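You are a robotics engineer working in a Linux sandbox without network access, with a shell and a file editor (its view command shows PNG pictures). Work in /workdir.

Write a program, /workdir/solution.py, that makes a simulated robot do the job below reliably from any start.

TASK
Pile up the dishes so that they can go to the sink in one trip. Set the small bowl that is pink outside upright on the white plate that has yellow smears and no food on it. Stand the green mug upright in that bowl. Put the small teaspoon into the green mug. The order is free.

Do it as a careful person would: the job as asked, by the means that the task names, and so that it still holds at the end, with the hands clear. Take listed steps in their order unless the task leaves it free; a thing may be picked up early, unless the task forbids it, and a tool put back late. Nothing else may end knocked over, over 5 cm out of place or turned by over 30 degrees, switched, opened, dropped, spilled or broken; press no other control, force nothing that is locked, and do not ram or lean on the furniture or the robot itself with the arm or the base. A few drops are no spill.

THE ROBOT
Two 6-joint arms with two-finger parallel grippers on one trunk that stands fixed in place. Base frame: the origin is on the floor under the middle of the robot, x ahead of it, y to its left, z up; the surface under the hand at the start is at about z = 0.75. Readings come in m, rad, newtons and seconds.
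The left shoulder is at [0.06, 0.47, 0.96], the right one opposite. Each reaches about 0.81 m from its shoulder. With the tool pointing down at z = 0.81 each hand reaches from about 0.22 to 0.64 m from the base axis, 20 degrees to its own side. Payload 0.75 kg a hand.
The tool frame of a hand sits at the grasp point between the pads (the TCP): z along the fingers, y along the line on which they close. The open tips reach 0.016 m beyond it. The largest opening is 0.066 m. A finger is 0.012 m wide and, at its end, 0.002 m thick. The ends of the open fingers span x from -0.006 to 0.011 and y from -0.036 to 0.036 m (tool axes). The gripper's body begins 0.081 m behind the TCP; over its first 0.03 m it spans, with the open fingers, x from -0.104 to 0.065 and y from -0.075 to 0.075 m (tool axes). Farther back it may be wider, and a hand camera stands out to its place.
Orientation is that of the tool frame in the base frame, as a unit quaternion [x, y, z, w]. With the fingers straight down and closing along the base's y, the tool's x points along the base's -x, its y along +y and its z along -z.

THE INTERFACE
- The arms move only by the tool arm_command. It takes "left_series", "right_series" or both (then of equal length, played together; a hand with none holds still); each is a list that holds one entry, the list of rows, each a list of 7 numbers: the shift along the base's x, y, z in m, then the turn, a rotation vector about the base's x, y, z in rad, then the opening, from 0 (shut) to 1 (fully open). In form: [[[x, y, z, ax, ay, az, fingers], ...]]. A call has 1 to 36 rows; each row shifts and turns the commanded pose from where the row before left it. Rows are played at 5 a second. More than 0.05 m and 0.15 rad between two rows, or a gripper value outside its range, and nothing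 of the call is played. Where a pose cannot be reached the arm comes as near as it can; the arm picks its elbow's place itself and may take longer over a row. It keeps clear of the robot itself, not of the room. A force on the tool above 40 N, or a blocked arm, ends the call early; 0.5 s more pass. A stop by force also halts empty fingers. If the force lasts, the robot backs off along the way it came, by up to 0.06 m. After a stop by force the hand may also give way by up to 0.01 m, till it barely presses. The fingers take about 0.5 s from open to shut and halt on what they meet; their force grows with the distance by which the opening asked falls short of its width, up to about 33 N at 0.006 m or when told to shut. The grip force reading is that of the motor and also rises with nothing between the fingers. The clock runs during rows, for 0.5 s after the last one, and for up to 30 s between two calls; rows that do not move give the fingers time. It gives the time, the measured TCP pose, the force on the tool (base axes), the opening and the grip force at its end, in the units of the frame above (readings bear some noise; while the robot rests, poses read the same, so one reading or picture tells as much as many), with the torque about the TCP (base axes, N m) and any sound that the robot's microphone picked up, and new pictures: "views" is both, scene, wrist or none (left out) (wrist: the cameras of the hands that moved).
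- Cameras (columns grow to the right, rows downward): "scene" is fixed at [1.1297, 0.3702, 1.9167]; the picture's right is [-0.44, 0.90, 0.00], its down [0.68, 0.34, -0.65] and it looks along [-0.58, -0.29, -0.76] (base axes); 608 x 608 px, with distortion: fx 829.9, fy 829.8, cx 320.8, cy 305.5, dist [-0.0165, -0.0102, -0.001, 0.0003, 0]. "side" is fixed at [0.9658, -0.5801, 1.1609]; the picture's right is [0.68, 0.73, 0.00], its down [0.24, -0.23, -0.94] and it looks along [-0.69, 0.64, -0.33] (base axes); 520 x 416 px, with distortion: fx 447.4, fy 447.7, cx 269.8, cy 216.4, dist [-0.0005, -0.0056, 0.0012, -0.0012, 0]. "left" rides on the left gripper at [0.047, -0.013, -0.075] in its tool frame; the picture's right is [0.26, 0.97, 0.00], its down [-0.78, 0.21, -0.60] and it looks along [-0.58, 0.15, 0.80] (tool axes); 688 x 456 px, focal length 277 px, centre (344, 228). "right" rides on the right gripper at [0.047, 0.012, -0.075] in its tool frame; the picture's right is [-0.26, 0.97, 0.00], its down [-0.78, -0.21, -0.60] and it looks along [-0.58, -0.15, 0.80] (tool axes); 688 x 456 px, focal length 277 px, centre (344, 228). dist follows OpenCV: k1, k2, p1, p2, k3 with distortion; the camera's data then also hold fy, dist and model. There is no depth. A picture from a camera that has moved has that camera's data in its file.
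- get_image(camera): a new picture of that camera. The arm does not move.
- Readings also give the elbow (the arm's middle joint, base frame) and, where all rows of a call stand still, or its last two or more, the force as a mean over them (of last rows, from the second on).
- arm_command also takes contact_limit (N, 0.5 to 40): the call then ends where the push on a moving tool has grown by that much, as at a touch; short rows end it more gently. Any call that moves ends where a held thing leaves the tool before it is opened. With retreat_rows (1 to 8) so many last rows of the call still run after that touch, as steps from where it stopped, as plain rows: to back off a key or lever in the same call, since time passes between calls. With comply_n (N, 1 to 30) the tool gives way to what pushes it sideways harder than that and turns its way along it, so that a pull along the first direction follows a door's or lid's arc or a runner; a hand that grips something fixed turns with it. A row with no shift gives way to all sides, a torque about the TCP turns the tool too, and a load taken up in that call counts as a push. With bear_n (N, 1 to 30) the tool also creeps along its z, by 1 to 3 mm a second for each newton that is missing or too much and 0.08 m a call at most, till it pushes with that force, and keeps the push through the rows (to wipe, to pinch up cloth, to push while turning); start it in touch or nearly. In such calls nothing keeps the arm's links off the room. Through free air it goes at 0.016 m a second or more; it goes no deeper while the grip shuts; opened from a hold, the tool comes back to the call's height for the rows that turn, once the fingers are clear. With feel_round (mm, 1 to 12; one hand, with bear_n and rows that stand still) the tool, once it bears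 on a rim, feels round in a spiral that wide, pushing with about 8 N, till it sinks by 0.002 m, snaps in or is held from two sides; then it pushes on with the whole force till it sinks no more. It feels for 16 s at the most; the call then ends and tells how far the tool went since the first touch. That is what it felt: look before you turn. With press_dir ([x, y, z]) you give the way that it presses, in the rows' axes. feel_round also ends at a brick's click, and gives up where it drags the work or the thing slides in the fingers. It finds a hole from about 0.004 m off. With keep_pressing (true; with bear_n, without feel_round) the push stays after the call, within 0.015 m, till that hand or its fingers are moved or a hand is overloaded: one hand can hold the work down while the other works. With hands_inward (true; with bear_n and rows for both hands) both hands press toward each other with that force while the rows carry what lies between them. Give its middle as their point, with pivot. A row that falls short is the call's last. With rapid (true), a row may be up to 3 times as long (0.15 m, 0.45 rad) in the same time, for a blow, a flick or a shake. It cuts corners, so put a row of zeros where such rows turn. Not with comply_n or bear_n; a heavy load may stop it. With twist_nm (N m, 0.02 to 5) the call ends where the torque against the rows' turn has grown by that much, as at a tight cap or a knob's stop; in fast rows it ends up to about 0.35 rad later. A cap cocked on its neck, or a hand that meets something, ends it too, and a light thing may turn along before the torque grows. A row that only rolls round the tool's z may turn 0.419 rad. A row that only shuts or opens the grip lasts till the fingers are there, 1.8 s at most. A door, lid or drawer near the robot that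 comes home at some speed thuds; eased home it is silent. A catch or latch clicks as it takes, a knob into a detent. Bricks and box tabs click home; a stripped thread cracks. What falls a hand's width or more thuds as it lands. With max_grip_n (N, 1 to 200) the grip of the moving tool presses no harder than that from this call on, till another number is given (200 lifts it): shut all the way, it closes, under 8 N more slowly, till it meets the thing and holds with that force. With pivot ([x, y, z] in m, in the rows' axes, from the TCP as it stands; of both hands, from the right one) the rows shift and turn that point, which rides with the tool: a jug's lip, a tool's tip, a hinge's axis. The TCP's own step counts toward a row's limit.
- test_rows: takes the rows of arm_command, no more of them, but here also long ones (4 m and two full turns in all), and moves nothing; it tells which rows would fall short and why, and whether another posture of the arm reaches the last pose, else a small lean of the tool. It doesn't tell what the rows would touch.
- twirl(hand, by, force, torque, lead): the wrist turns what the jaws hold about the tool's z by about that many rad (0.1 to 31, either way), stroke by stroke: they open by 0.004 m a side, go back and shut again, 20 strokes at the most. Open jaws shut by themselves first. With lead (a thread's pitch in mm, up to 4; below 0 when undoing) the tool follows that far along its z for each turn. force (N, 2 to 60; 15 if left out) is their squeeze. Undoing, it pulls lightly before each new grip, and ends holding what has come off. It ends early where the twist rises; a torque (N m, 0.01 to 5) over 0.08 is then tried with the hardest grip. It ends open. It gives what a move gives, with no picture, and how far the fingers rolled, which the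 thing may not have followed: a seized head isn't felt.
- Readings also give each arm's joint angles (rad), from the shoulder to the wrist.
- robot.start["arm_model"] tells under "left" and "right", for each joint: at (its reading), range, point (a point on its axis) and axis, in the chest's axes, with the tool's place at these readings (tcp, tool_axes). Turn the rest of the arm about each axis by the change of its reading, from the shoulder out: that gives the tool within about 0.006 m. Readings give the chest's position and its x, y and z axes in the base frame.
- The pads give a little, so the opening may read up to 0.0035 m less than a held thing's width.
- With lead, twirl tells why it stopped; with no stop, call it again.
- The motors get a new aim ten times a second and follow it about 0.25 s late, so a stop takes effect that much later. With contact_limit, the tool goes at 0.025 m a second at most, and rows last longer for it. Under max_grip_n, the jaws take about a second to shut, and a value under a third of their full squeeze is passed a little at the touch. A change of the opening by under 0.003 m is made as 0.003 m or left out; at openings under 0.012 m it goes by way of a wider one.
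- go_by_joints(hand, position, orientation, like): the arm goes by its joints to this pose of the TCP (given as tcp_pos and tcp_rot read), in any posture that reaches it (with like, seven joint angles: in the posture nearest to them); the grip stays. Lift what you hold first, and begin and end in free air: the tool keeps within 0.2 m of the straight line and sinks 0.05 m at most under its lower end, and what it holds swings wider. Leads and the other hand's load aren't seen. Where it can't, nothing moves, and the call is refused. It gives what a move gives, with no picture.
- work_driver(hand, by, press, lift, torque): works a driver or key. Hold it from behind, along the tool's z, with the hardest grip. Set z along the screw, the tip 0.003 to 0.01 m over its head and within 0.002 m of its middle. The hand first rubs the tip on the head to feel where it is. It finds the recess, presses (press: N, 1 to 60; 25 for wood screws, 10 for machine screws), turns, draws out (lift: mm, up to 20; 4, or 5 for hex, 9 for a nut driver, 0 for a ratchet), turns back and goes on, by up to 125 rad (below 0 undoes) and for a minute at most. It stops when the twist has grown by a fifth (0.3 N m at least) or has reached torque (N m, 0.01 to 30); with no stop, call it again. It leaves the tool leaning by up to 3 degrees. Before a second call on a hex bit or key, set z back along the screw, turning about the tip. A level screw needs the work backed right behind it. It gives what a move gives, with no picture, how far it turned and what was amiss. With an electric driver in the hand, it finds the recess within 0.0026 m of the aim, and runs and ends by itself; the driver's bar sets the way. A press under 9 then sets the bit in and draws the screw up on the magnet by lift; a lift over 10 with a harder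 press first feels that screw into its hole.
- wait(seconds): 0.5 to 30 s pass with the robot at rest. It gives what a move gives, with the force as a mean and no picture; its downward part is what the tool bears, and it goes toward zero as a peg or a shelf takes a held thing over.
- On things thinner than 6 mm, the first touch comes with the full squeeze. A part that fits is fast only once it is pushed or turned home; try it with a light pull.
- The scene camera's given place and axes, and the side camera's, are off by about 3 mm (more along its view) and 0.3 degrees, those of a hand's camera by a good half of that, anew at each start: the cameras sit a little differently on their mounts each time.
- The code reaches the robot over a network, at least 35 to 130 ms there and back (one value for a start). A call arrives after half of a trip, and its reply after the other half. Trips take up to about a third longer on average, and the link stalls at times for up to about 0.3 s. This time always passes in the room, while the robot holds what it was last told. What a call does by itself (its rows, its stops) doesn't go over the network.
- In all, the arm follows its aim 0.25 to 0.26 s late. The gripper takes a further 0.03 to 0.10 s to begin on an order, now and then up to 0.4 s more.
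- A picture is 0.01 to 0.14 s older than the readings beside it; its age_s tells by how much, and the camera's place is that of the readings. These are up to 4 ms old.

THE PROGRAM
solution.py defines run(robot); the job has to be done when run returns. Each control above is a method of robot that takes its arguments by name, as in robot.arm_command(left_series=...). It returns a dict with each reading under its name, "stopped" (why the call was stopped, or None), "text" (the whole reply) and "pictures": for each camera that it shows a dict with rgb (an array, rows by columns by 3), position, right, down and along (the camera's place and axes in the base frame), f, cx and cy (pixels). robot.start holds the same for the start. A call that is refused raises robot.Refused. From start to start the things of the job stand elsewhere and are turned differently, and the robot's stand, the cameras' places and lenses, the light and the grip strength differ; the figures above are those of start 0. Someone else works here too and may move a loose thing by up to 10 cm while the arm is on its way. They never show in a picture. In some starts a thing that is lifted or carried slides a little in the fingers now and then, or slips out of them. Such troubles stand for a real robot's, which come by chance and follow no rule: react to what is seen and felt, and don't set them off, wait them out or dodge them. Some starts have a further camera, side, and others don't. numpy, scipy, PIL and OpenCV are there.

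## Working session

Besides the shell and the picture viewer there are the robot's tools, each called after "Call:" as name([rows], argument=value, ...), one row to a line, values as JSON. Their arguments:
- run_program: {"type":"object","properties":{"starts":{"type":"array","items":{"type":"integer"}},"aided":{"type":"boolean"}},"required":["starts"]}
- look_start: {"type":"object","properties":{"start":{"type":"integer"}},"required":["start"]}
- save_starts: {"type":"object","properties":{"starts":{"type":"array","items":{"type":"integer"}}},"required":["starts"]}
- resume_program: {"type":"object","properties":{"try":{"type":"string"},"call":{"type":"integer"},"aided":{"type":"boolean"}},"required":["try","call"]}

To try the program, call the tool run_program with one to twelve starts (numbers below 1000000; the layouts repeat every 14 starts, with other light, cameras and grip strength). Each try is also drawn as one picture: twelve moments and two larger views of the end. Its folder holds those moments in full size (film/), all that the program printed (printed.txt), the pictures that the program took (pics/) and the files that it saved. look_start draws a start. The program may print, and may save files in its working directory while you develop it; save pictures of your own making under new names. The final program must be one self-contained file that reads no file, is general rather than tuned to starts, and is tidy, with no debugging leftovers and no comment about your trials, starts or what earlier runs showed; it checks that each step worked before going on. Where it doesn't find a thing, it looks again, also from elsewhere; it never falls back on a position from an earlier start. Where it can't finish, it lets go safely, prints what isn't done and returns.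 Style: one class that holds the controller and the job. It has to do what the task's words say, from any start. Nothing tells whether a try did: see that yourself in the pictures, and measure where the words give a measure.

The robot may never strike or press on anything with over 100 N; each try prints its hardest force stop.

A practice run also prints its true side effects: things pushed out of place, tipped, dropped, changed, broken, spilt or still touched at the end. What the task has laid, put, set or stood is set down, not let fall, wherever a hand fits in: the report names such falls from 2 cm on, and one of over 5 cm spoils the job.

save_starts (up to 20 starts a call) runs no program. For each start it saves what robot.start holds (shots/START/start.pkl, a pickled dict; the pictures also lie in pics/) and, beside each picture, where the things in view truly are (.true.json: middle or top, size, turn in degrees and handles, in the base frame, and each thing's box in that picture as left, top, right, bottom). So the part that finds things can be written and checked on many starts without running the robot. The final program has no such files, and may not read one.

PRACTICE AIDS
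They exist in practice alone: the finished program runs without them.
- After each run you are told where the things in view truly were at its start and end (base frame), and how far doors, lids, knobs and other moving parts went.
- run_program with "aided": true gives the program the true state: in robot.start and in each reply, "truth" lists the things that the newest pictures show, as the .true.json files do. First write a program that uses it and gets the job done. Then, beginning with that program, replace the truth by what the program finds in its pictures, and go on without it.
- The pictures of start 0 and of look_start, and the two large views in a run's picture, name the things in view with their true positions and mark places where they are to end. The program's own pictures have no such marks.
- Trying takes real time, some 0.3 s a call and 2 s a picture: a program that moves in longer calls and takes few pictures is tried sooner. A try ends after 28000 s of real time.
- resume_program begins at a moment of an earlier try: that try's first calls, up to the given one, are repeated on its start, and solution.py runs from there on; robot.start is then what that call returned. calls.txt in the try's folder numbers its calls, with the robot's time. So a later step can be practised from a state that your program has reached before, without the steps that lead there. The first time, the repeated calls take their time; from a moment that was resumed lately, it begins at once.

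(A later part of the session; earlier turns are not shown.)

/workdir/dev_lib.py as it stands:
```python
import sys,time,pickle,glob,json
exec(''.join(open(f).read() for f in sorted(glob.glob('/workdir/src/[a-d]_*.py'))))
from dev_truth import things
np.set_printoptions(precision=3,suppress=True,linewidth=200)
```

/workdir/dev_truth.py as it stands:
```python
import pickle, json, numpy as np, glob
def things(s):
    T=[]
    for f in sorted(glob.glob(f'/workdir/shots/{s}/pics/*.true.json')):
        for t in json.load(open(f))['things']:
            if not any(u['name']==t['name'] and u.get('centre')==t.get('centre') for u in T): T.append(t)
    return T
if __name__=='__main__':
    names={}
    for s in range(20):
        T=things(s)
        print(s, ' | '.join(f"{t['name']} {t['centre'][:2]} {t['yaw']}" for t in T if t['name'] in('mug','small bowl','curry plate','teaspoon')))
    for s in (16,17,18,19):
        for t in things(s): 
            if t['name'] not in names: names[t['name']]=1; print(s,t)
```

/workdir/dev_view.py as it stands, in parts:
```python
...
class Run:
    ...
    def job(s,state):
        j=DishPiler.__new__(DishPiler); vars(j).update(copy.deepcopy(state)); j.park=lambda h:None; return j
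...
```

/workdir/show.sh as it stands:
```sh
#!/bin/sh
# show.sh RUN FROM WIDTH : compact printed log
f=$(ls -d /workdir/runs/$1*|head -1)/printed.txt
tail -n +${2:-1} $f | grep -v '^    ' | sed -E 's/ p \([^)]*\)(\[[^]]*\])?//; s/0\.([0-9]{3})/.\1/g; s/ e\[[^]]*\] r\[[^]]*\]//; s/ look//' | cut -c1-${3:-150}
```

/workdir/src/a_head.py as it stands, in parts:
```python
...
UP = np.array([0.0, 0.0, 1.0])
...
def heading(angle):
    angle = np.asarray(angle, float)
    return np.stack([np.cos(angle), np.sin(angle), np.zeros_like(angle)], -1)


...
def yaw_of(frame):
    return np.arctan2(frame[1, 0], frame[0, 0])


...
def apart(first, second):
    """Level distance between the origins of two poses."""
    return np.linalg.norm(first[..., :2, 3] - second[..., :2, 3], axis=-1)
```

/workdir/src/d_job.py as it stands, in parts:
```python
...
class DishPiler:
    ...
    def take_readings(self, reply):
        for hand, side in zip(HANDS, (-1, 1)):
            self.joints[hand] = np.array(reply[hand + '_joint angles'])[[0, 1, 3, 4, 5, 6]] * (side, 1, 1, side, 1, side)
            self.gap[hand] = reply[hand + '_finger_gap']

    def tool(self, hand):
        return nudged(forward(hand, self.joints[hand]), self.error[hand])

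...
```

```bash
cd /workdir && cat dev_log.py; python dev_log.py 016_start66 52 135; cat dev_m3.py
```

```text
from dev_lib import *
R=glob.glob(f'/workdir/runs/{sys.argv[1]}*')[0]; log,snaps=pickle.load(open(R+'/log.pkl','rb'))
a,b=int(sys.argv[2]),int(sys.argv[3])
for n,name,kw,rep in log:
    if a<=n<=b and name!='get_image' and 'clock' in rep:
        h='left' if 'left_series' in kw else 'right'
        q=np.array(rep[h+'_joint angles'])[[0,1,3,4,5,6]]
        rows=np.array(kw[h+'_series'][0]) if h+'_series' in kw else np.zeros((1,7))
        print(n,h[0],len(rows),'d',np.round(rows[:,:3].sum(0)*1000).astype(int),'q',np.round(q,2),'p',np.round(rep[h+'_tcp_pos'],3),'F',np.round(rep[h+'_contact_force']).astype(int),'g%.4f'%rep[h+'_finger_gap'],(rep['stopped'] or '')[:18])
53 r 20 d [-185  -86   49] q [ 0.64 -0.16  2.22 -0.1   0.96  1.75] p [ 0.312 -0.303  0.929] F [13  9 -6] g0.0044 
54 r 2 d [ -4   0 -13] q [ 0.64 -0.16  2.23 -0.09  0.95  1.76] p [ 0.308 -0.304  0.924] F [3 3 4] g0.0044 
57 r 8 d [  0  -2 -49] q [ 0.66 -0.06  2.31 -0.16  0.78  1.84] p [ 0.308 -0.306  0.875] F [4 1 5] g0.0044 
60 r 4 d [ -1   2 -12] q [ 0.66 -0.02  2.32 -0.16  0.75  1.85] p [ 0.308 -0.304  0.864] F [2 0 5] g0.0044 
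61 r 2 d [ 0  0 -4] q [ 0.66 -0.01  2.32 -0.16  0.74  1.85] p [ 0.307 -0.304  0.861] F [2 1 5] g0.0044 
62 r 2 d [ 0  0 -4] q [ 0.66  0.    2.33 -0.16  0.72  1.85] p [ 0.308 -0.303  0.857] F [2 2 6] g0.0044 
63 r 2 d [ 0  0 -4] q [ 0.66  0.    2.33 -0.16  0.71  1.86] p [ 0.308 -0.303  0.855] F [-1  1 10] g0.0044 
64 r 2 d [ 0  0 -4] q [ 0.66  0.01  2.33 -0.16  0.7   1.86] p [ 0.309 -0.302  0.852] F [-2  1 16] g0.0044 
65 r 5 d [0 0 0] q [ 0.66  0.02  2.34 -0.17  0.69  1.86] p [ 0.308 -0.303  0.85 ] F [-1  0  5] g0.0304 
66 r 8 d [ 0  2 58] q [ 0.66 -0.1   2.27 -0.13  0.88  1.82] p [ 0.305 -0.305  0.895] F [  0  -1 -11] g0.0304 
67 r 20 d [ -58 -167  199] q [-0.01 -0.54  1.94  0.02  1.74 -0.01] p [ 0.252 -0.468  1.098] F [ 2  2 -9] g0.0304 
69 r 19 d [ 95 177 -66] q [ 0.99  0.27  1.69 -0.87  1.94 -0.78] p [ 0.345 -0.294  1.036] F [ -8 -14  -3] g0.0655 
72 r 22 d [ 278    5 -179] q [ 0.27  0.87  0.89  0.13  1.25 -0.94] p [ 0.62  -0.288  0.853] F [-21  -5   0] g0.0416 
74 r 7 d [  2  -1 -58] q [ 0.26  0.96  0.92  0.16  1.14 -1.  ] p [ 0.623 -0.288  0.798] F [1 0 4] g0.0416 
76 r 3 d [  4   0 -12] q [ 0.26  0.99  0.92  0.19  1.12 -1.03] p [ 0.623 -0.289  0.783] F [-19  -5   5] g0.0416 
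77 r 2 d [-1  0 -5] q [ 0.25  0.99  0.91  0.19  1.12 -1.03] p [ 0.624 -0.289  0.78 ] F [-11  -3   5] g0.0416 
78 r 2 d [-1  0 -5] q [ 0.25  1.    0.91  0.19  1.11 -1.03] p [ 0.624 -0.289  0.776] F [-7 -2  5] g0.0416 
79 r 2 d [ 0  0 -4] q [ 0.25  1.01  0.91  0.19  1.1  -1.03] p [ 0.623 -0.29   0.77 ] F [-24  -6   4] g0.0416 
80 r 2 d [ 0  0 -4] q [ 0.25  1.01  0.91  0.19  1.11 -1.03] p [ 0.624 -0.29   0.77 ] F [-1  0  8] g0.0409 
81 r 2 d [ 0  0 -4] q [ 0.25  1.01  0.91  0.19  1.1  -1.03] p [ 0.624 -0.29   0.769] F [-10  -3  11] g0.0403 
82 r 1 d [0 0 7] q [ 0.25  1.01  0.91  0.19  1.1  -1.03] p [ 0.624 -0.29   0.769] F [-5 -2  7] g0.0403 
84 r 5 d [ 0  0 -3] q [ 0.25  1.02  0.91  0.19  1.1  -1.04] p [ 0.626 -0.29   0.768] F [7 1 7] g0.0080 
85 r 5 d [ 6  1 48] q [ 0.25  0.99  0.91  0.18  1.14 -1.02] p [ 0.623 -0.291  0.785] F [ 7  2 -9] g0.0080 
88 r 33 d [-301   14  242] q [ 1.09  0.17  1.74 -0.9   1.84 -0.99] p [ 0.335 -0.272  1.051] F [10 15 -1] g0.0080 
89 r 2 d [-1 -2 -6] q [ 1.09  0.17  1.76 -0.9   1.83 -0.96] p [ 0.333 -0.275  1.046] F [ 8 15  1] g0.0080 
92 r 6 d [ 15 -16 -54] q [ 1.04  0.2   1.87 -0.9   1.7  -0.87] p [ 0.346 -0.291  1.004] F [0 4 6] g0.0080 
93 r 2 d [-1 -1 -3] q [ 1.04  0.21  1.87 -0.9   1.7  -0.87] p [ 0.346 -0.292  0.999] F [0 0 4] g0.0080 
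96 r 12 d [  0   2 -88] q [ 1.03  0.39  1.95 -0.88  1.55 -0.68] p [ 0.346 -0.29   0.913] F [1 2 4] g0.0080 
99 r 4 d [ -1   2 -12] q [ 1.04  0.41  1.96 -0.89  1.52 -0.65] p [ 0.344 -0.29   0.9  ] F [1 2 5] g0.0080 
100 r 2 d [ 0  0 -4] q [ 1.04  0.42  1.97 -0.89  1.51 -0.65] p [ 0.344 -0.29   0.896] F [2 4 4] g0.0080 
101 r 2 d [ 0  0 -4] q [ 1.04  0.43  1.97 -0.89  1.5  -0.64] p [ 0.344 -0.29   0.892] F [2 5 6] g0.0080 
102 r 2 d [ 0  0 -4] q [ 1.04  0.44  1.97 -0.89  1.5  -0.63] p [ 0.344 -0.291  0.888] F [0 0 4] g0.0080 
103 r 5 d [0 0 0] q [ 1.04  0.44  1.97 -0.89  1.49 -0.62] p [ 0.344 -0.29   0.887] F [1 0 4] g0.0309 
104 r 8 d [ 0  2 59] q [ 1.04  0.33  1.95 -0.89  1.58 -0.74] p [ 0.344 -0.291  0.934] F [ 0 -3 -9] g0.0309 
105 r 23 d [ -96 -181  159] q [ 0.01 -0.54  1.93 -0.    1.75  0.02] p [ 0.252 -0.469  1.101] F [9 2 2] g0.0309 
107 r 12 d [  99  190 -154] q [0.48 0.25 1.68 0.16 1.59 0.44] p [ 0.345 -0.283  0.948] F [-12  -9  -1] g0.0659 
110 r 9 d [  2  23 -20] q [ 0.68  0.39  1.55 -0.09  1.67 -0.09] p [ 0.349 -0.259  0.927] F [-14 -11  -3] g0.0659 
113 r 9 d [ 17 -55  -1] q [0.42 0.22 1.76 0.11 1.43 0.37] p [ 0.367 -0.31   0.93 ] F [2 2 7] g0.0659 
116 r 11 d [-20  43  19] q [ 0.59 -0.08  2.1   0.04  0.9   1.4 ] p [ 0.347 -0.27   0.939] F [14  7  1] g0.0420 
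119 r 5 d [  7  13 -39] q [ 0.66  0.04  2.08 -0.07  0.87  1.46] p [ 0.35  -0.259  0.906] F [-11  -9   0] g0.0420 
122 r 5 d [ 0 -2 -4] q [0.63 0.02 2.14 0.   0.74 1.4 ] p [ 0.353 -0.258  0.896] F [12 11  0] g0.0420 
123 r 7 d [  0   6 -47] q [0.64 0.11 2.18 0.01 0.6  1.4 ] p [ 0.355 -0.252  0.86 ] F [1 0 7] g0.0420 
124 r 2 d [ 4 -2  0] q [ 0.63  0.12  2.18 -0.    0.6   1.4 ] p [ 0.356 -0.254  0.856] F [-6 -4  2] g0.0420 
127 r 6 d [-6 -7 57] q [0.62 0.   2.15 0.01 0.76 1.38] p [ 0.348 -0.263  0.9  ] F [ -1   0 -10] g0.0420 
128 r 12 d [ 29   5 -20] q [0.48 0.28 1.8  0.24 1.17 1.16] p [ 0.379 -0.256  0.892] F [-14  -6  -2] g0.0420 
129 r 2 d [-1 -1 -5] q [0.47 0.29 1.8  0.25 1.17 1.16] p [ 0.378 -0.256  0.887] F [-12  -6  -1] g0.0420 
130 r 8 d [ -5  -4 -43] q [0.47 0.32 1.84 0.27 1.05 1.12] p [ 0.387 -0.252  0.866] F [14  7 27] g0.0403 
131 r 4 d [-12  -7 -20] q [0.48 0.4  1.88 0.24 1.05 1.12] p [ 0.367 -0.266  0.828] F [3 0 4] g0.0420 
132 r 4 d [13  8 32] q [0.47 0.36 1.87 0.26 1.06 1.13] p [ 0.372 -0.261  0.842] F [  0   0 -10] g0.0420 
133 r 2 d [5 3 4] q [0.47 0.35 1.86 0.26 1.06 1.12] p [ 0.375 -0.259  0.846] F [-2  0 -7] g0.0420 
from dev_view import *
class Rob:
    def __init__(s,P): s.P=P
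    def get_image(s,camera): return {'pictures':{camera:s.P[camera]}}
def cases(minrun):
    for d in sorted(glob.glob('runs/*/log.pkl')):
        tag=d.split('/')[1]
        if int(tag[:3])<minrun: continue
        R=Run(tag); last=None
        for sn in R.looks:
            kind,hand,n,before,after,T=sn
            if kind!='survey' or 'mug' not in T or 'bowl' not in T: continue
            if np.hypot(*np.subtract(T['mug']['centre'],T['bowl']['centre'])[:2])>0.04: continue
            key=(T['mug']['centre'],T['mug']['tilt'])
            if key==last: continue
            last=key; yield tag,R,sn
def fix(j,T):
    if 'mug' in j.things:
        d=(T['mug']['yaw']-np.degrees(yaw_of(j.things['mug']))+180)%360-180
        if abs(d)>30: j.things['mug']=j.things['mug']@pose(rotation=about('z',np.radians(d))); j.handle_votes=3*np.cos(circle(72)); print('fixed',end=' ')
def err(j,T):
    m,b=j.things['mug'],j.things['bowl']
    eb=placed(b,np.array([[0,0,.031]]))[0]-T['bowl']['centre']
    em=placed(m,np.array([[.019,0,.0475]]))[0]-T['mug']['centre']
    eh=placed(m,np.array([[.072,0,.055]]))[0]-T['mug']['handles'][0]
    dy=(np.degrees(yaw_of(m))-T['mug']['yaw']+180)%360-180
    return np.r_[(em-eb)*1000,(eh-eb)[2]*1000,dy].round()
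if __name__=='__main__':
    E=[]
    for tag,R,sn in cases(int(sys.argv[1])):
        kind,hand,n,before,after,T=sn
        j=R.job(before); j.robot=Rob(R.pics(sn)); j.note_spoon=lambda *a:None; fix(j,T)
        j.survey()
        if 'mug' not in j.things: print(tag,n,'LOST'); continue
        e=tilt_of(j.things['mug'])-T['mug']['tilt']; E.append(e)
        print(tag[4:],n,'T',T['mug']['tilt'],'est %.0f'%tilt_of(j.things['mug']),'old %.0f'%(tilt_of(after['things']['mug']) if 'mug' in after['things'] else -1),err(j,T))
    print('rms',np.sqrt(np.mean(np.square(E))),'max',np.abs(E).max())
```

```bash
cd /workdir && cat dev_view.py dev_lib.py | head -80; python - <<'E'
from dev_view import *
R=Run('016_start66')
for n,name,kw,rep in R.log:
    if n in (59,60,64,65,66):
        T=rep['truth']; T=T['things'] if isinstance(T,dict) else T
        for t in T:
            if t['name'] in('mug','small bowl'): print(n,t)
E
```

```text
from dev_lib import *
from PIL import Image
import copy
class Run:
    def __init__(s,tag):
        s.dir=glob.glob(f'/workdir/runs/{tag}*')[0]; s.log,s.snaps=pickle.load(open(s.dir+'/log.pkl','rb'))
        s.files={}; 
        nums={c:sorted(glob.glob(f'{s.dir}/pics/*_{c}.png')) for c in ('scene','left','right','side')}
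        for n,name,kw,rep in s.log:
            for c in rep['pictures']: s.files[n,c]=nums[c].pop(0)
        s.looks=[x for x in s.snaps if x[0] in('look','survey')]
    def pic(s,n,c):
        rep=[e for e in s.log if e[0]==n][0][3]
        return dict(rep['pictures'][c],rgb=np.array(Image.open(s.files[n,c]).convert('RGB')))
    def pics(s,snap):
        kind,hand,n=snap[:3]
        if n==0: return {c:s.pic(0,c) for c in ('scene','left','right')}
        out={}
        for (k,c) in sorted(s.files):
            if k>n and k<=n+2 and c not in out: out[c]=s.pic(k,c)
        return out
    def find(s,n): return min(s.looks,key=lambda x:abs(x[2]+(2 if x[0]=='look' else 1)-n))
    def job(s,state):
        j=DishPiler.__new__(DishPiler); vars(j).update(copy.deepcopy(state)); j.park=lambda h:None; return j
def draw(v,rgb,things,camera=None,scale=1):
    camera=v.camera if camera is None else camera
    im=cv2.resize(np.ascontiguousarray(rgb[:,:,::-1]),None,fx=scale,fy=scale,interpolation=cv2.INTER_CUBIC)
    for n,f in things.items():
        if n=='spoon': P=spoon_points(SPOON[:,0],(-1,1))
        else:
            P=outline(v,n,f,camera,40)[0]
            if n=='mug': P=np.r_[P,np.insert(HANDLE,1,0.0,axis=1)]
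        for u in project(v,placed(f,P),camera):
            if abs(u).max()<3000: cv2.circle(im,tuple(int(round(a)) for a in (u+0.5)*scale-0.5),1,(255,255,0),-1)
    return im
def panel(R,snap,state=None,gain=1.0):
    kind,hand,n,before,after,truth=snap; st=state or after; P=R.pics(snap); j=R.job(st)
    v=make_view(P['scene']); im=draw(v,P['scene']['rgb'],j.things,scale=1.5)
    c=project(v,(j.tool(hand)[:3,3] if hand else j.things.get('plate',pose((0.4,0,0.8)))[:3,3]+(0.08,0,0.03))[None])[0]*1.5
    a=cv2.getRectSubPix(im,(342,342),(float(c[0]),float(c[1])))
    if hand:
        w=make_view(P[hand]); cam=j.tool(hand)@np.linalg.inv(forward(hand,j.joints[hand]))@w.camera
        b=draw(w,P[hand]['rgb'],j.things,cam,0.75)
    else: b=cv2.resize(P['scene']['rgb'][133:,:,::-1],(516,342))
    out=np.hstack([a,b]); out=np.clip(out*gain,0,255).astype(np.uint8); cv2.putText(out,str(n+(2 if hand else 1)),(4,18),0,0.6,(0,255,255),2); return out
def sheet(ims,cols,path='viz/a.png'):
    while len(ims)%cols: ims.append(np.zeros_like(ims[0]))
    cv2.imwrite(path,np.vstack([np.hstack(ims[i:i+cols]) for i in range(0,len(ims),cols)]))
if __name__=='__main__':
    R=Run(sys.argv[1]); sheet([panel(R,R.find(int(n)),gain=1.25) for n in sys.argv[2:]],2)
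import sys,time,pickle,glob,json
exec(''.join(open(f).read() for f in sorted(glob.glob('/workdir/src/[a-d]_*.py'))))
from dev_truth import things
np.set_printoptions(precision=3,suppress=True,linewidth=200)
59 {'name': 'small bowl', 'centre': [0.341, -0.305, 0.786], 'size': [0.135, 0.133, 0.062], 'yaw': 5.0, 'tilt': 0, 'foot_top_z': [0.755, 0.817]}
59 {'name': 'mug', 'centre': [0.346, -0.315, 0.842], 'size': [0.116, 0.078, 0.095], 'yaw': -84.0, 'tilt': 3, 'foot_top_z': [0.792, 0.893], 'handles': [[0.351, -0.368, 0.851]]}
60 {'name': 'small bowl', 'centre': [0.341, -0.305, 0.786], 'size': [0.135, 0.133, 0.062], 'yaw': 5.0, 'tilt': 0, 'foot_top_z': [0.755, 0.817]}
60 {'name': 'mug', 'centre': [0.345, -0.313, 0.831], 'size': [0.116, 0.078, 0.095], 'yaw': -84.0, 'tilt': 2, 'foot_top_z': [0.781, 0.881], 'handles': [[0.35, -0.366, 0.84]]}
64 {'name': 'small bowl', 'centre': [0.345, -0.303, 0.786], 'size': [0.135, 0.133, 0.062], 'yaw': 2.0, 'tilt': 0, 'foot_top_z': [0.755, 0.817]}
64 {'name': 'mug', 'centre': [0.348, -0.312, 0.821], 'size': [0.116, 0.078, 0.095], 'yaw': -85.0, 'tilt': 5, 'foot_top_z': [0.769, 0.873], 'handles': [[0.352, -0.365, 0.83]]}
65 {'name': 'small bowl', 'centre': [0.345, -0.303, 0.786], 'size': [0.135, 0.133, 0.062], 'yaw': 2.0, 'tilt': 0, 'foot_top_z': [0.755, 0.817]}
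65 {'name': 'mug', 'centre': [0.347, -0.312, 0.821], 'size': [0.116, 0.078, 0.095], 'yaw': -84.0, 'tilt': 10, 'foot_top_z': [0.765, 0.877], 'handles': [[0.351, -0.365, 0.832]]}
66 {'name': 'small bowl', 'centre': [0.345, -0.303, 0.786], 'size': [0.135, 0.133, 0.062], 'yaw': 2.0, 'tilt': 0, 'foot_top_z': [0.755, 0.817]}
66 {'name': 'mug', 'centre': [0.347, -0.312, 0.821], 'size': [0.116, 0.078, 0.095], 'yaw': -84.0, 'tilt': 10, 'foot_top_z': [0.765, 0.877], 'handles': [[0.351, -0.365, 0.832]]}
```

```bash
cd /workdir && cat > dev_m4.py <<'E'
from dev_view import *
# mug releases into the bowl: truth before landing, before opening, after opening
def TT(rep):
    T=rep.get('truth'); T=T['things'] if isinstance(T,dict) else T
    if not T: return None,None
    m=[t for t in T if t['name']=='mug' and t['centre'][2]>0.81]; b=[t for t in T if t['name']=='small bowl']
    return (m[0] if m else None),(b[0] if b else None)
for d in sorted(glob.glob('runs/*/log.pkl')):
    tag=d.split('/')[1]
    if int(tag[:3])<int(sys.argv[1]): continue
    R=Run(tag)
    L=[s for s in R.looks if s[0]=='look' and s[4]['held'] and s[4]['held'].name=='mug' and 0.78<s[4]['things']['mug'][2,3]<0.805 and 'bowl' in s[4]['things'] and apart(s[4]['things']['mug'],s[4]['things']['bowl'])<0.03]
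    for sn in L:
        n0=sn[2]; hand=sn[1]; j=R.job(sn[4]); seq=[]
        for n,name,kw,rep in R.log:
            if n0+2<n<=n0+14 and name=='arm_command' and hand+'_series' in kw:
                m,b=TT(rep); rows=np.array(kw[hand+'_series'][0])
                if m and b: seq.append((np.ptp(rows[:,6])>0.05,m,b,rep))
        k=[i for i,x in enumerate(seq) if x[0]]
        if not k or k[0]<2: continue
        k=k[0]
        def rel(x):
            m,b=x[1:3]; h=heading(np.radians(m['yaw'])); s=np.cross(UP,h)
            o=np.array(m['centre'])-0.019*h-np.array(b['centre']); return '%3.0f %3.0f z%2.0f T%-2d'%(1000*o@h,1000*o@s,1000*(m['centre'][2]-0.8205),m['tilt'])
        first=[x for x in seq if x[1]['centre'][2]>0.826][-1:] or seq[:1]
        j.take_readings(seq[k-1][3]); t=j.tool(hand); m=seq[k-1][1]; h=heading(np.radians(m['yaw']))
        g=t[:3,3]-(np.array(m['centre'])-0.019*h); ga=np.degrees(np.arctan2(g@np.cross(UP,h),g@h))
        dyaw=(np.degrees(yaw_of(j.things['mug']))-m['yaw']+180)%360-180
        db=1000*(np.array(seq[k][2]['centre'])-seq[0][2]['centre'])
        print(tag[1:3],tag[9:].ljust(3),hand[0],'air',rel(first[0]),'| held',rel(seq[k-1]),'| free',rel(seq[k]),'| end T%-2d'%seq[-1][1]['tilt'],'grip@%4.0f'%ga,'dyaw %3.0f'%dyaw,'bowl mv %.0f'%np.linalg.norm(db),'dF %.0f'%(seq[k-1][3][hand+'_contact_force'][2]-seq[0][3][hand+'_contact_force'][2]))
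E
python dev_m4.py 12
```

```text
13 28  l air -10  -3 z 9 T3  | held -12  -2 z 0 T3  | free -12  -1 z 0 T3  | end T3  grip@-117 dyaw   4 bowl mv 0 dF -1
13 28  r air -12  -1 z 6 T3  | held -12  -0 z 0 T4  | free -12  -0 z 0 T4  | end T4  grip@  60 dyaw -16 bowl mv 2 dF -1
13 28  r air  -7   1 z10 T2  | held -10   3 z 0 T2  | free  -9   1 z 0 T1  | end T1  grip@  50 dyaw -14 bowl mv 0 dF 15
13 30  r air  -6  -1 z 9 T2  | held -10   1 z 0 T6  | free -10   1 z 0 T6  | end T6  grip@  90 dyaw  13 bowl mv 9 dF 9
13 30  r air  -8   1 z 7 T2  | held -10   0 z 0 T4  | free -10   1 z 0 T4  | end T4  grip@  47 dyaw   4 bowl mv 1 dF -2
13 31  l air -11  -1 z 7 T4  | held -11  -0 z 0 T4  | free -11   1 z 0 T4  | end T4  grip@ -57 dyaw   5 bowl mv 2 dF -5
13 31  r air -10   1 z 7 T2  | held -10   0 z 1 T3  | free -10   1 z 0 T3  | end T3  grip@  83 dyaw -26 bowl mv 0 dF 16
13 31  r air -10   1 z 7 T2  | held -10   0 z 1 T3  | free -10   1 z 0 T3  | end T3  grip@  84 dyaw -23 bowl mv 0 dF 5
13 31  r air  -7   6 z 8 T3  | held -10   5 z 0 T6  | free  -8   1 z-1 T9  | end T9  grip@ 106 dyaw -64 bowl mv 7 dF 12
13 31  r air -10  -3 z 6 T2  | held -11  -2 z 0 T2  | free -11  -2 z 0 T2  | end T2  grip@  77 dyaw  13 bowl mv 4 dF 0
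13 31  r air  -7   3 z 6 T3  | held  -9   2 z 1 T4  | free  -9   1 z-1 T5  | end T5  grip@  47 dyaw -140 bowl mv 9 dF -1
13 32  l air -10  -1 z 7 T2  | held -10   1 z 0 T1  | free -10   1 z 0 T1  | end T1  grip@ -61 dyaw  -5 bowl mv 4 dF 4
13 33  l air  -6  -1 z 6 T4  | held  -8  -2 z 0 T4  | free  -8  -1 z-2 T11 | end T11 grip@  85 dyaw  12 bowl mv 3 dF 4
13 33  r air -11  -6 z 6 T3  | held -11  -2 z 0 T3  | free -11  -2 z 0 T3  | end T3  grip@ -45 dyaw  15 bowl mv 0 dF 3
13 33  r air   0  -4 z 6 T4  | held  -2  -1 z 0 T5  | free  -6  -3 z-1 T5  | end T8  grip@ -31 dyaw -176 bowl mv 4 dF 6
13 33  r air -11   0 z 8 T4  | held -12   0 z 0 T4  | free -12   0 z 0 T4  | end T4  grip@ -43 dyaw   2 bowl mv 2 dF -2
13 35  l air  -9  -1 z 6 T2  | held -10   0 z 0 T3  | free -10   0 z 0 T3  | end T3  grip@ 124 dyaw  -4 bowl mv 2 dF 1
13 36  r air -10  -4 z 6 T3  | held -11  -2 z 0 T5  | free -10  -2 z 0 T5  | end T5  grip@ -75 dyaw  -1 bowl mv 3 dF 6
13 38  r air  -9  -0 z 9 T3  | held -10  -1 z 0 T6  | free -10  -1 z 0 T6  | end T6  grip@ -57 dyaw  11 bowl mv 3 dF -0
13 39  l air -11  -1 z 8 T3  | held -10   2 z 0 T2  | free -10   2 z 0 T3  | end T3  grip@-169 dyaw  -5 bowl mv 1 dF 2
13 39  r air -12   2 z 6 T2  | held -11   2 z 0 T4  | free -11   2 z 0 T4  | end T4  grip@  55 dyaw -16 bowl mv 3 dF -1
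13 40  r air  -9   1 z 7 T3  | held -11   1 z 0 T10 | free -11   1 z 0 T10 | end T10 grip@-125 dyaw  -5 bowl mv 7 dF 10
13 41  l air  -8   1 z 6 T3  | held  -9   1 z 0 T4  | free -11   1 z 0 T5  | end T5  grip@-130 dyaw  -7 bowl mv 2 dF -1
14 42  l air -16  -4 z 9 T3  | held -11  -2 z 1 T3  | free -11  -2 z 0 T4  | end T4  grip@-100 dyaw  -1 bowl mv 4 dF 4
14 43  r air -12   0 z 7 T1  | held -11   1 z 0 T1  | free -11   1 z 0 T1  | end T1  grip@ -71 dyaw   3 bowl mv 3 dF 0
14 44  r air   1   4 z 7 T10 | held  -1   6 z 2 T13 | free  -7   4 z-1 T13 | end T12 grip@  78 dyaw -168 bowl mv 6 dF -0
14 44  r air  -9   8 z41 T21 | held -12   4 z 8 T24 | free -12   4 z 8 T24 | end T64 grip@  -9 dyaw -126 bowl mv 2 dF 4
14 45  l air -10   2 z 9 T2  | held -10   1 z 0 T2  | free -10   1 z 0 T2  | end T2  grip@ 166 dyaw -15 bowl mv 1 dF -3
14 46  l air -10  -0 z 7 T1  | held -10   1 z 0 T2  | free -10   1 z 0 T2  | end T2  grip@ -69 dyaw  -6 bowl mv 3 dF -1
14 47  l air -11  -0 z 6 T2  | held -10   1 z 3 T3  | free -10   1 z 0 T2  | end T2  grip@  86 dyaw  13 bowl mv 1 dF -5
14 48  l air -14  -1 z 4 T3  | held -10  -1 z 0 T2  | free -10  -0 z 0 T1  | end T1  grip@ 144 dyaw  -5 bowl mv 3 dF -0
14 49  l air -13   1 z 8 T2  | held -11  -0 z 0 T4  | free -11  -0 z 0 T4  | end T4  grip@ 120 dyaw  -3 bowl mv 3 dF -2
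14 50  r air  -9  -2 z 9 T1  | held -10  -2 z 0 T2  | free -11  -3 z 0 T2  | end T2  grip@ -86 dyaw   4 bowl mv 1 dF 1
14 51  r air -10   1 z 6 T3  | held -10   0 z 0 T4  | free  -9   0 z 0 T5  | end T5  grip@ 158 dyaw  -1 bowl mv 1 dF 9
14 52  r air -12  -0 z 5 T2  | held -11   0 z 0 T4  | free -11   0 z 0 T4  | end T4  grip@ -64 dyaw   8 bowl mv 4 dF 1
14 53  l air -10  -4 z 5 T3  | held -10  -1 z 0 T2  | free -10  -1 z 0 T3  | end T3  grip@-151 dyaw  12 bowl mv 0 dF 2
15 44  r air -12   0 z 7 T2  | held  -9  -2 z 0 T3  | free  -9  -2 z 0 T3  | end T3  grip@  80 dyaw   2 bowl mv 2 dF -1
15 47  l air  -9  -3 z 8 T3  | held  -9  -3 z 0 T4  | free  -9  -0 z 0 T6  | end T6  grip@  88 dyaw  14 bowl mv 1 dF -2
15 54  r air -11   2 z 7 T3  | held -11   1 z 0 T5  | free -11   1 z 0 T6  | end T6  grip@ -92 dyaw  -4 bowl mv 4 dF -2
15 55  l air -15   0 z 6 T4  | held -11   1 z 0 T5  | free -11   1 z 0 T5  | end T5  grip@-138 dyaw   7 bowl mv 1 dF 4
15 56  l air -16  -1 z 6 T4  | held -12   0 z 1 T4  | free -11  -1 z 1 T4  | end T4  grip@-123 dyaw   1 bowl mv 6 dF -2
15 57  r air -12  -1 z 8 T2  | held -11  -2 z 0 T5  | free -11  -2 z 0 T5  | end T5  grip@ -72 dyaw  -3 bowl mv 5 dF -1
15 58  r air -12  -3 z 8 T1  | held -10  -2 z 0 T5  | free  -9  -2 z 0 T6  | end T6  grip@  99 dyaw   7 bowl mv 4 dF 9
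15 58  r air -10   1 z 7 T2  | held -10   0 z 0 T2  | free  -9   0 z 0 T2  | end T2  grip@ -97 dyaw  -9 bowl mv 1 dF 4
15 59  l air -10   1 z 6 T2  | held -10   0 z 0 T2  | free -10   0 z 0 T2  | end T2  grip@ 126 dyaw  -2 bowl mv 1 dF 3
15 60  l air -12  -1 z 6 T3  | held -10   2 z 0 T3  | free -10   2 z 0 T3  | end T3  grip@ 171 dyaw   9 bowl mv 0 dF -0
15 61  l air  -9  -2 z 8 T3  | held -10  -1 z 0 T3  | free  -9  -1 z 0 T3  | end T3  grip@ 107 dyaw  12 bowl mv 0 dF 1
15 62  l air -10  -2 z 6 T3  | held -10  -2 z 0 T4  | free -10  -2 z 0 T4  | end T4  grip@ 155 dyaw  -3 bowl mv 1 dF -1
15 63  l air -13   2 z 4 T3  | held -10   1 z 0 T4  | free -10   1 z 0 T3  | end T3  grip@ 128 dyaw  -3 bowl mv 2 dF -3
16 47  l air  -8  -1 z 7 T3  | held  -9  -2 z 0 T3  | free  -7   1 z-2 T10 | end T10 grip@  65 dyaw   7 bowl mv 1 dF 1
16 54  r air -10   2 z 7 T3  | held -10   1 z 1 T4  | free -10   0 z 1 T5  | end T5  grip@ -92 dyaw  -2 bowl mv 2 dF -1
16 64  r air -14   0 z 6 T6  | held -11  -2 z 0 T8  | free -11  -0 z 0 T6  | end T6  grip@ -73 dyaw  -2 bowl mv 7 dF -0
16 66  r air -11   3 z 6 T2  | held -10   2 z 0 T5  | free -10   1 z 0 T10 | end T10 grip@ -62 dyaw  -4 bowl mv 4 dF 11
16 68  r air -12   4 z 6 T4  | held -11   3 z 1 T6  | free -10  -1 z 0 T9  | end T9  grip@ -92 dyaw -10 bowl mv 6 dF -1
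16 70  l air -12   1 z 3 T4  | held -11   0 z 1 T4  | free -11   0 z 1 T4  | end T4  grip@ -85 dyaw  -4 bowl mv 3 dF 1
16 72  r air -10  -2 z 8 T2  | held -10   0 z 0 T3  | free -10   1 z 0 T3  | end T3  grip@  77 dyaw   7 bowl mv 4 dF -3
16 74  l air  -9   4 z10 T3  | held  -9   2 z 1 T4  | free -10   2 z 0 T4  | end T4  grip@-166 dyaw  12 bowl mv 2 dF 3
16 75  l air -10  -5 z 7 T3  | held  -8  -5 z 1 T4  | free  -9  -1 z 0 T6  | end T6  grip@  90 dyaw  14 bowl mv 2 dF 0
16 76  l air -11  -0 z 7 T2  | held -11  -2 z 0 T4  | free -11  -0 z 0 T7  | end T7  grip@ 133 dyaw  -3 bowl mv 2 dF 3
16 77  l air -14  -1 z 7 T2  | held  -9  -2 z 0 T3  | free  -9  -2 z 0 T3  | end T3  grip@ 147 dyaw  -6 bowl mv 3 dF -2
16 82  r air -13   0 z 8 T1  | held -10  -0 z 1 T1  | free -10  -1 z 0 T1  | end T1  grip@-111 dyaw   1 bowl mv 3 dF -3
```

```bash
cd /workdir && ls runs/016_start64*/ | head; ./show.sh 016_start64 | cut -c1-130 | tail -75
```

```text
calls.txt
film
film.png
log.pkl
pics
printed.txt
solution.py
PLAN bowl right 0.09 direct elbow 1.04 tilt 20 20 
6 15s r S:bmp W:b g.0499 b (.277 .147 .750 t0)[-1 1 0 T0]
9 17s r S:bmp W:b g.0499 b (.277 .147 .750 t0)[-1 1 0 T0]
13 21s r S:bmp W:b g.0499 b (.277 .147 .750 t0)[-1 1 0 T0]
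18 27s r S:bmp W:b g.0096 b* (.275 .152 .774 t2)[1 0 -2 T2]
19 SLIDE bowl [ 1. -2.  8.] g.0029 T2 z.838
23 37s r S:bmp W:bmp g.0029 b* (.332 -.230 .800 t1)[-4 -4 2 T2]
24 SLIDE bowl [-2.  2.  9.] g.0029 T3 z.822
26 39s r S:bmp W:bmp g.0029 b* (.338 -.226 .796 t2)[-2 -6 5 T3]
30 42s r S:bmp W:bp g.0029 b* (.335 -.223 .770 t2)[-2 -4 -1 T4]
35 land [11.1  7.3  3.5 -0.1 -1.4]
39 56s SURVEY m (.663 -.089 .750 t0)[1 -2 0 T0] b (.340 -.218 .755 t0)[-3 -2 0 T0] s (.618 -.367 .750 t0)[-3 -1 0 T0]
UNDONE ['mug', 'spoon']
PLAN mug right 6.39 direct elbow 0.86 tilt 45 45 
42 63s r S:mp W:m g.0419 m (.663 -.089 .750 t0)[0 -2 0 T0]
45 65s r S:bmp W:m g.0419 m (.613 -.050 .750 t0)[2 -3 0 T0]
PLAN mug right 3.27 direct elbow 0.97 tilt 40 40 
48 68s r S:mp W:m g.0419 m (.613 -.050 .750 t0)[0 -2 1 T0]
51 70s r S:mp W:m g.0419 m (.612 -.049 .750 t0)[-0 -2 0 T0]
55 74s r S:mp W:m g.0419 m (.613 -.050 .750 t0)[0 -2 0 T0]
60 80s r S:mp W:m g.0067 m* (.606 -.051 .774 t3)[-1 -4 -0 T5]
65 90s r S:bmp W:m g.0061 m* (.331 -.202 .842 t6)[-0 -2 5 T7]
68 92s r S:bmp W:bm g.0061 m* (.342 -.211 .837 t0)[-2 -4 3 T3]
72 96s r S:bmp W:bm g.0061 m* (.338 -.211 .794 t1)[-5 -6 2 T3]
78 land [10.   6.6  4.8  3.7  3.2  2. ]
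82 113s SURVEY m (.349 -.198 .773 t5)[-3 -4 -2 T6] b (.343 -.209 .755 t0)[-4 -2 0 T0] s (.618 -.367 .750 t0)[-3 -1 0 T0]
UNDONE ['spoon']
PLAN spoon right 5.14 relay elbow 1.22 tilt 18 18 along -5 skew -30
84 119s sight z.853 s (.619 -.357 .746 t1)[-2 9 -4 T0]
86 121s sight z.792 s (.620 -.361 .739 t3)[-1 4 -11 T0]
94 land [18.5 15.2 10.6  6.9  2.9  0.6  0.4  0.4]
95 130s sight z.767 s (.620 -.363 .750 t6)[-1 2 -0 T0]
100 135s r S:mp W: g.0019 s* (.620 -.362 .777 t3)[-2 9 -5 T90]
101 SLIDE spoon [ -7.   8. -10.] g.0019 T92 z.808
106 144s r S:bmp W: g.0019 s* (.571 -.251 .774 t0)[-5 9 -17 T93]
109 146s r S:bmp W: g.0019 s* (.571 -.251 .774 t0)[-6 8 -17 T93]
114 land [ 8.9  3.6  0.2 -3.3]
118 162s SURVEY m (.347 -.200 .772 t4)[-5 -6 -3 T6] b (.343 -.209 .755 t0)[-4 -2 0 T0] s (.575 -.260 .750 t0)[-0 0 0 T18]
UNDONE ['spoon']
PLAN spoon right 2.17 direct elbow 0.93 tilt 9 81 along -42 skew 0
121 169s r S:bmp W:bmp g.0659 s (.575 -.260 .750 t0)[-0 0 0 T18]
123 174s sight z.853 s (.581 -.252 .747 t4)[6 9 -3 T18]
125 177s sight z.792 s (.580 -.252 .744 t4)[5 9 -6 T18]
130 land [15.2  7.4  9.   6.4  6.3]
131 183s sight z.768 s (.579 -.253 .746 t6)[4 8 -4 T18]
Trouble: the fingers did not shut on the spoon as they should
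138 200s SURVEY m (.347 -.197 .773 t5)[-4 -4 -3 T6] b (.343 -.210 .755 t0)[-4 -3 0 T0] s (.575 -.260 .750 t0)[-0 0 0 T18]
UNDONE ['spoon']
PLAN spoon right 1.91 direct elbow 0.96 tilt 9 81 along -42 skew 0
141 207s r S:bmp W:bmp g.0659 s (.575 -.260 .750 t0)[-0 0 0 T18]
143 212s sight z.854 s (.580 -.251 .747 t3)[5 9 -3 T18]
145 215s sight z.792 s (.579 -.252 .745 t5)[5 9 -5 T18]
155 land [17.8 14.5  7.7  5.6  2.6 -1.6 -5.7 -7.2 -7.4 -7.4]
156 225s sight z.768 s (.578 -.252 .751 t4)[4 8 1 T18]
158 STOPPED stopped in row 6 (right hand): the held thing left the tool; the comma
Trouble: the right arm was stopped: stopped in row 6 (right hand): the held thing left the tool; the commanded pose is now the mea
163 243s SURVEY m (.348 -.196 .773 t5)[-4 -4 -2 T6] b (.343 -.210 .755 t0)[-4 -3 0 T0] s (.568 -.272 .750 t0)[-1 2 0 T0]
UNDONE ['spoon']
PLAN spoon right 1.66 direct elbow 1.04 tilt 9 81 along -42 skew 0
166 249s r S:bmp W:bmp g.0656 s (.568 -.272 .750 t0)[-1 2 0 T0]
168 255s sight z.853 s (.575 -.266 .747 t2)[6 8 -3 T0]
170 257s sight z.793 s (.574 -.266 .744 t1)[5 8 -6 T0]
179 land [19.1 14.9 10.7  6.5  2.8 -2.9 -5.1 -5.3 -5.3]
180 267s sight z.767 s (.572 -.265 .749 t3)[3 8 -1 T0]
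184 270s r S:bmp W: g.0080 s* (.570 -.266 .766 t4)[2 5 -2 T5]
185 SLIDE spoon [15. -9. -5.] g.0080 T75 z1.019
188 280s r S:bmp W: g.0080 s* (.358 -.207 .999 t72)[0 -6 -16 T75]
191 283s r S:bmp W: g.0080 s* (.356 -.211 .960 t72)[0 -6 -15 T75]
194 287s r S:bmp W: g.0080 s* (.356 -.211 .868 t72)[-1 -7 -15 T74]
198 land [10.2  6.4  2.6 -1.4]
202 302s SURVEY m (.349 -.196 .773 t6)[-3 -3 -3 T6] b (.343 -.209 .755 t0)[-4 -2 0 T0]
205 306s r S:bmp W:bmp g.0659 
UNDONE []
TILTS {'b': 0, 'p': 0, 'm': 6, 's': 65}
END calls 206 clock 310.7 cpu 26
```

```bash
cd /workdir && ./show.sh 016_start76 | cut -c1-130 | tail -100
```

```text
3 7s SURVEY m (.649 .135 .750 t0)[-0 4 0 T0] b (.328 .244 .750 t0)[-2 3 -0 T0] s (.579 -.072 .750 t0)[2 -0 0 T0]
UNDONE ['bowl', 'mug', 'spoon']
PLAN bowl left 0.02 direct elbow 2.09 tilt 20 20 
6 13s l S:bmp W:bmp g.0499 b (.328 .244 .750 t0)[-2 3 -0 T0]
9 15s l S:bmp W:bp g.0499 b (.328 .244 .750 t0)[-2 3 0 T0]
13 19s l S:bmp W:b g.0499 b (.328 .244 .750 t0)[-2 3 -0 T0]
17 23s l S:bmp W:bp g.0109 b* (.322 .248 .760 t5)[-3 4 1 T4]
18 SLIDE bowl [2. 5. 3.] g.0029 T5 z.829
21 30s l S:bmp W:bp g.0029 b* (.289 -.000 .806 t2)[1 6 9 T6]
24 32s l S:bmp W:bp g.0029 b* (.286 -.005 .769 t3)[-0 4 2 T4]
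30 land [8.  6.1 4.7 3.8 3.6]
34 48s SURVEY m (.649 .135 .750 t0)[-0 4 0 T0] b (.285 -.006 .755 t0)[-2 2 0 T0] s (.579 -.072 .750 t0)[2 -0 0 T0]
UNDONE ['mug', 'spoon']
PLAN mug left 2.51 direct elbow 1.07 tilt 40 40 
37 54s l S:bmp W:m g.0419 m (.649 .135 .750 t0)[10 5 0 T0]
40 56s l S:bmp W: g.0419 m (.585 .129 .750 t0)[-1 4 0 T0]
PLAN mug left 1.65 direct elbow 1.23 tilt 30 30 
43 58s l S:bmp W:mp g.0419 m (.585 .128 .750 t0)[-1 3 1 T0]
47 62s l S:bmp W:mp g.0419 m (.585 .128 .750 t0)[-1 3 1 T0]
51 65s l S:bmp W:m g.0419 m (.585 .129 .750 t0)[-1 5 0 T0]
56 70s l S:bmp W:mp g.0067 m* (.582 .132 .775 t3)[4 3 0 T3]
60 78s l S:bmp W:bm g.0067 m* (.278 -.007 .844 t1)[3 -0 3 T1]
61 SLIDE mug [-9.  0.  9.] g.0058 T10 z.848
64 82s l S:bmp W:bm g.0058 m* (.270 -.021 .793 t7)[-0 4 0 T9]
71 land [9.2 6.6 2.9 1.8 1.2 0.6]
75 101s SURVEY m (.275 -.016 .774 t5)[-3 4 -1 T7] b (.284 -.008 .755 t0)[-2 3 0 T0] s (.579 -.073 .750 t0)[2 -1 0 T0]
UNDONE ['spoon']
PLAN spoon right 4.77 relay elbow 0.91 tilt 27 27 along -5 skew -15
77 108s sight z.847 s (.573 -.076 .743 t1)[-4 -4 -7 T0]
79 110s sight z.788 s (.572 -.071 .742 t4)[-5 1 -8 T0]
87 land [16.8 14.8 13.9  9.6  4.7  1.9  1.8  1.8]
88 119s sight z.767 s (.573 -.069 .747 t5)[-4 4 -3 T0]
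93 124s r S:bm W: g.0019 s* (.573 -.071 .772 t5)[-7 3 -9 T88]
94 SLIDE spoon [-3. -2. -8.] g.0019 T93 z.809
97 131s r S:bmp W:b g.0019 s* (.470 -.149 .777 t0)[-7 1 -15 T92]
101 134s r S:bmp W:b g.0019 s* (.465 -.152 .772 t1)[-12 -1 -15 T92]
106 land [10.2  6.3  2.3 -2. ]
110 149s SURVEY m (.276 -.017 .773 t6)[-2 4 -0 T7] b (.284 -.008 .755 t0)[-2 3 -0 T0] s (.483 -.146 .750 t0)[2 1 0 T18]
UNDONE ['spoon']
PLAN spoon right 0.48 direct elbow 1.04 tilt 0 72 along -42 skew 0
113 156s r S:bmp W:bmp g.0659 s (.483 -.146 .750 t0)[2 1 0 T18]
115 161s sight z.855 s (.482 -.150 .751 t2)[1 -4 1 T18]
117 163s sight z.799 s (.482 -.152 .745 t2)[1 -5 -5 T18]
124 land [16.5 13.3  7.8  4.1  0.6  0.3  0.7]
125 170s sight z.767 s (.481 -.150 .749 t3)[-0 -3 -1 T18]
129 173s r S:bmp W: g.0074 s* (.478 -.151 .765 t3)[-1 -4 -1 T13]
130 SLIDE spoon [-3.  7. -0.] g.0013 T99 z1.001
133 183s r S:bmp W:bm g.0013 s* (.267 -.003 .998 t72)[-8 -1 -2 T99]
Trouble: the spoon has rolled in the fingers
137 186s r S:bmp W:bmp g.0013 s* (.267 -.003 1.025 t72)[-8 -0 -1 T99]
141 196s r S:bp W: g.0013 s* (.479 -.150 .772 t3)[-3 -5 1 T95]
144 198s r S:bmp W: g.0013 s* (.481 -.148 .771 t3)[-3 -5 2 T96]
148 land [12.3  8.1  4.   0.3]
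152 213s SURVEY m (.274 -.019 .774 t6)[-3 2 -1 T7] b (.284 -.008 .755 t0)[-2 3 0 T0] s (.490 -.144 .750 t0)[1 1 0 T18]
UNDONE ['spoon']
PLAN spoon right 0.41 direct elbow 1.06 tilt 0 72 along -42 skew 0
155 220s r S:bmp W:bmp g.0656 s (.490 -.144 .750 t0)[1 1 0 T18]
157 225s sight z.853 s (.492 -.149 .749 t3)[2 -4 -1 T18]
159 227s sight z.794 s (.490 -.148 .745 t4)[1 -2 -6 T18]
166 land [17.5 13.5  8.8  6.7  2.8  2.6  2.6]
167 234s sight z.766 s (.492 -.147 .748 t6)[2 -3 -2 T18]
172 238s r S:bmp W: g.0074 s* (.491 -.149 .772 t3)[1 -5 -3 T18]
173 SLIDE spoon [-4.  5. -3.] g.0013 T99 z1.003
176 248s r S:bmp W:m g.0013 s* (.269 -.000 .997 t72)[-7 2 -2 T100]
Trouble: the spoon has rolled in the fingers
180 251s r S:bmp W:bm g.0013 s* (.268 .000 1.024 t72)[-8 3 -2 T99]
185 262s r S:bmp W: g.0013 s* (.492 -.148 .773 t6)[4 -9 -2 T96]
188 263s r S:bmp W: g.0013 s* (.493 -.147 .773 t6)[4 -8 -1 T96]
195 land [10.2  7.4  5.2  2.9  2.6  2.5]
199 286s SURVEY m (.276 -.018 .774 t6)[-3 5 -0 T7] b (.284 -.008 .755 t0)[-2 3 0 T0] s (.501 -.128 .750 t0)[1 1 0 T13]
UNDONE ['spoon']
PLAN spoon right 0.49 direct elbow 0.99 tilt 9 63 along -42 skew 0
202 292s r S:bmp W:bmp g.0659 s (.501 -.128 .750 t0)[1 1 0 T13]
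204 297s sight z.856 s (.502 -.131 .751 t2)[2 -1 1 T13]
206 299s sight z.794 s (.501 -.129 .750 t1)[1 -0 -0 T13]
215 land [19.2 15.5  9.5  5.5  2.4 -1.4 -2.6 -2.7 -2.7]
216 308s sight z.767 s (.501 -.128 .750 t1)[1 1 0 T13]
221 312s r S:bmp W: g.0077 s* (.501 -.126 .774 t1)[-1 0 -2 T1]
225 322s r S:bmp W:bp g.0077 s* (.255 .003 1.002 t72)[-7 6 2 T72]
231 328s r S:bmp W: g.0077 s* (.272 -.004 .954 t72)[-8 6 1 T71]
236 333s r S:bmp W: g.0077 s* (.274 .000 .868 t72)[-10 8 3 T71]
243 land [8.8 5.6 2.9 1.5 0.7 0.2]
247 352s SURVEY m (.276 -.019 .774 t8)[-5 4 -0 T9] b (.284 -.008 .755 t0)[-2 3 0 T0]
250 357s l S:bmp W:bmp g.0659 
UNDONE []
TILTS {'b': 0, 'p': 0, 'm': 9, 's': 58}
END calls 251 clock 363.5 cpu 32
```

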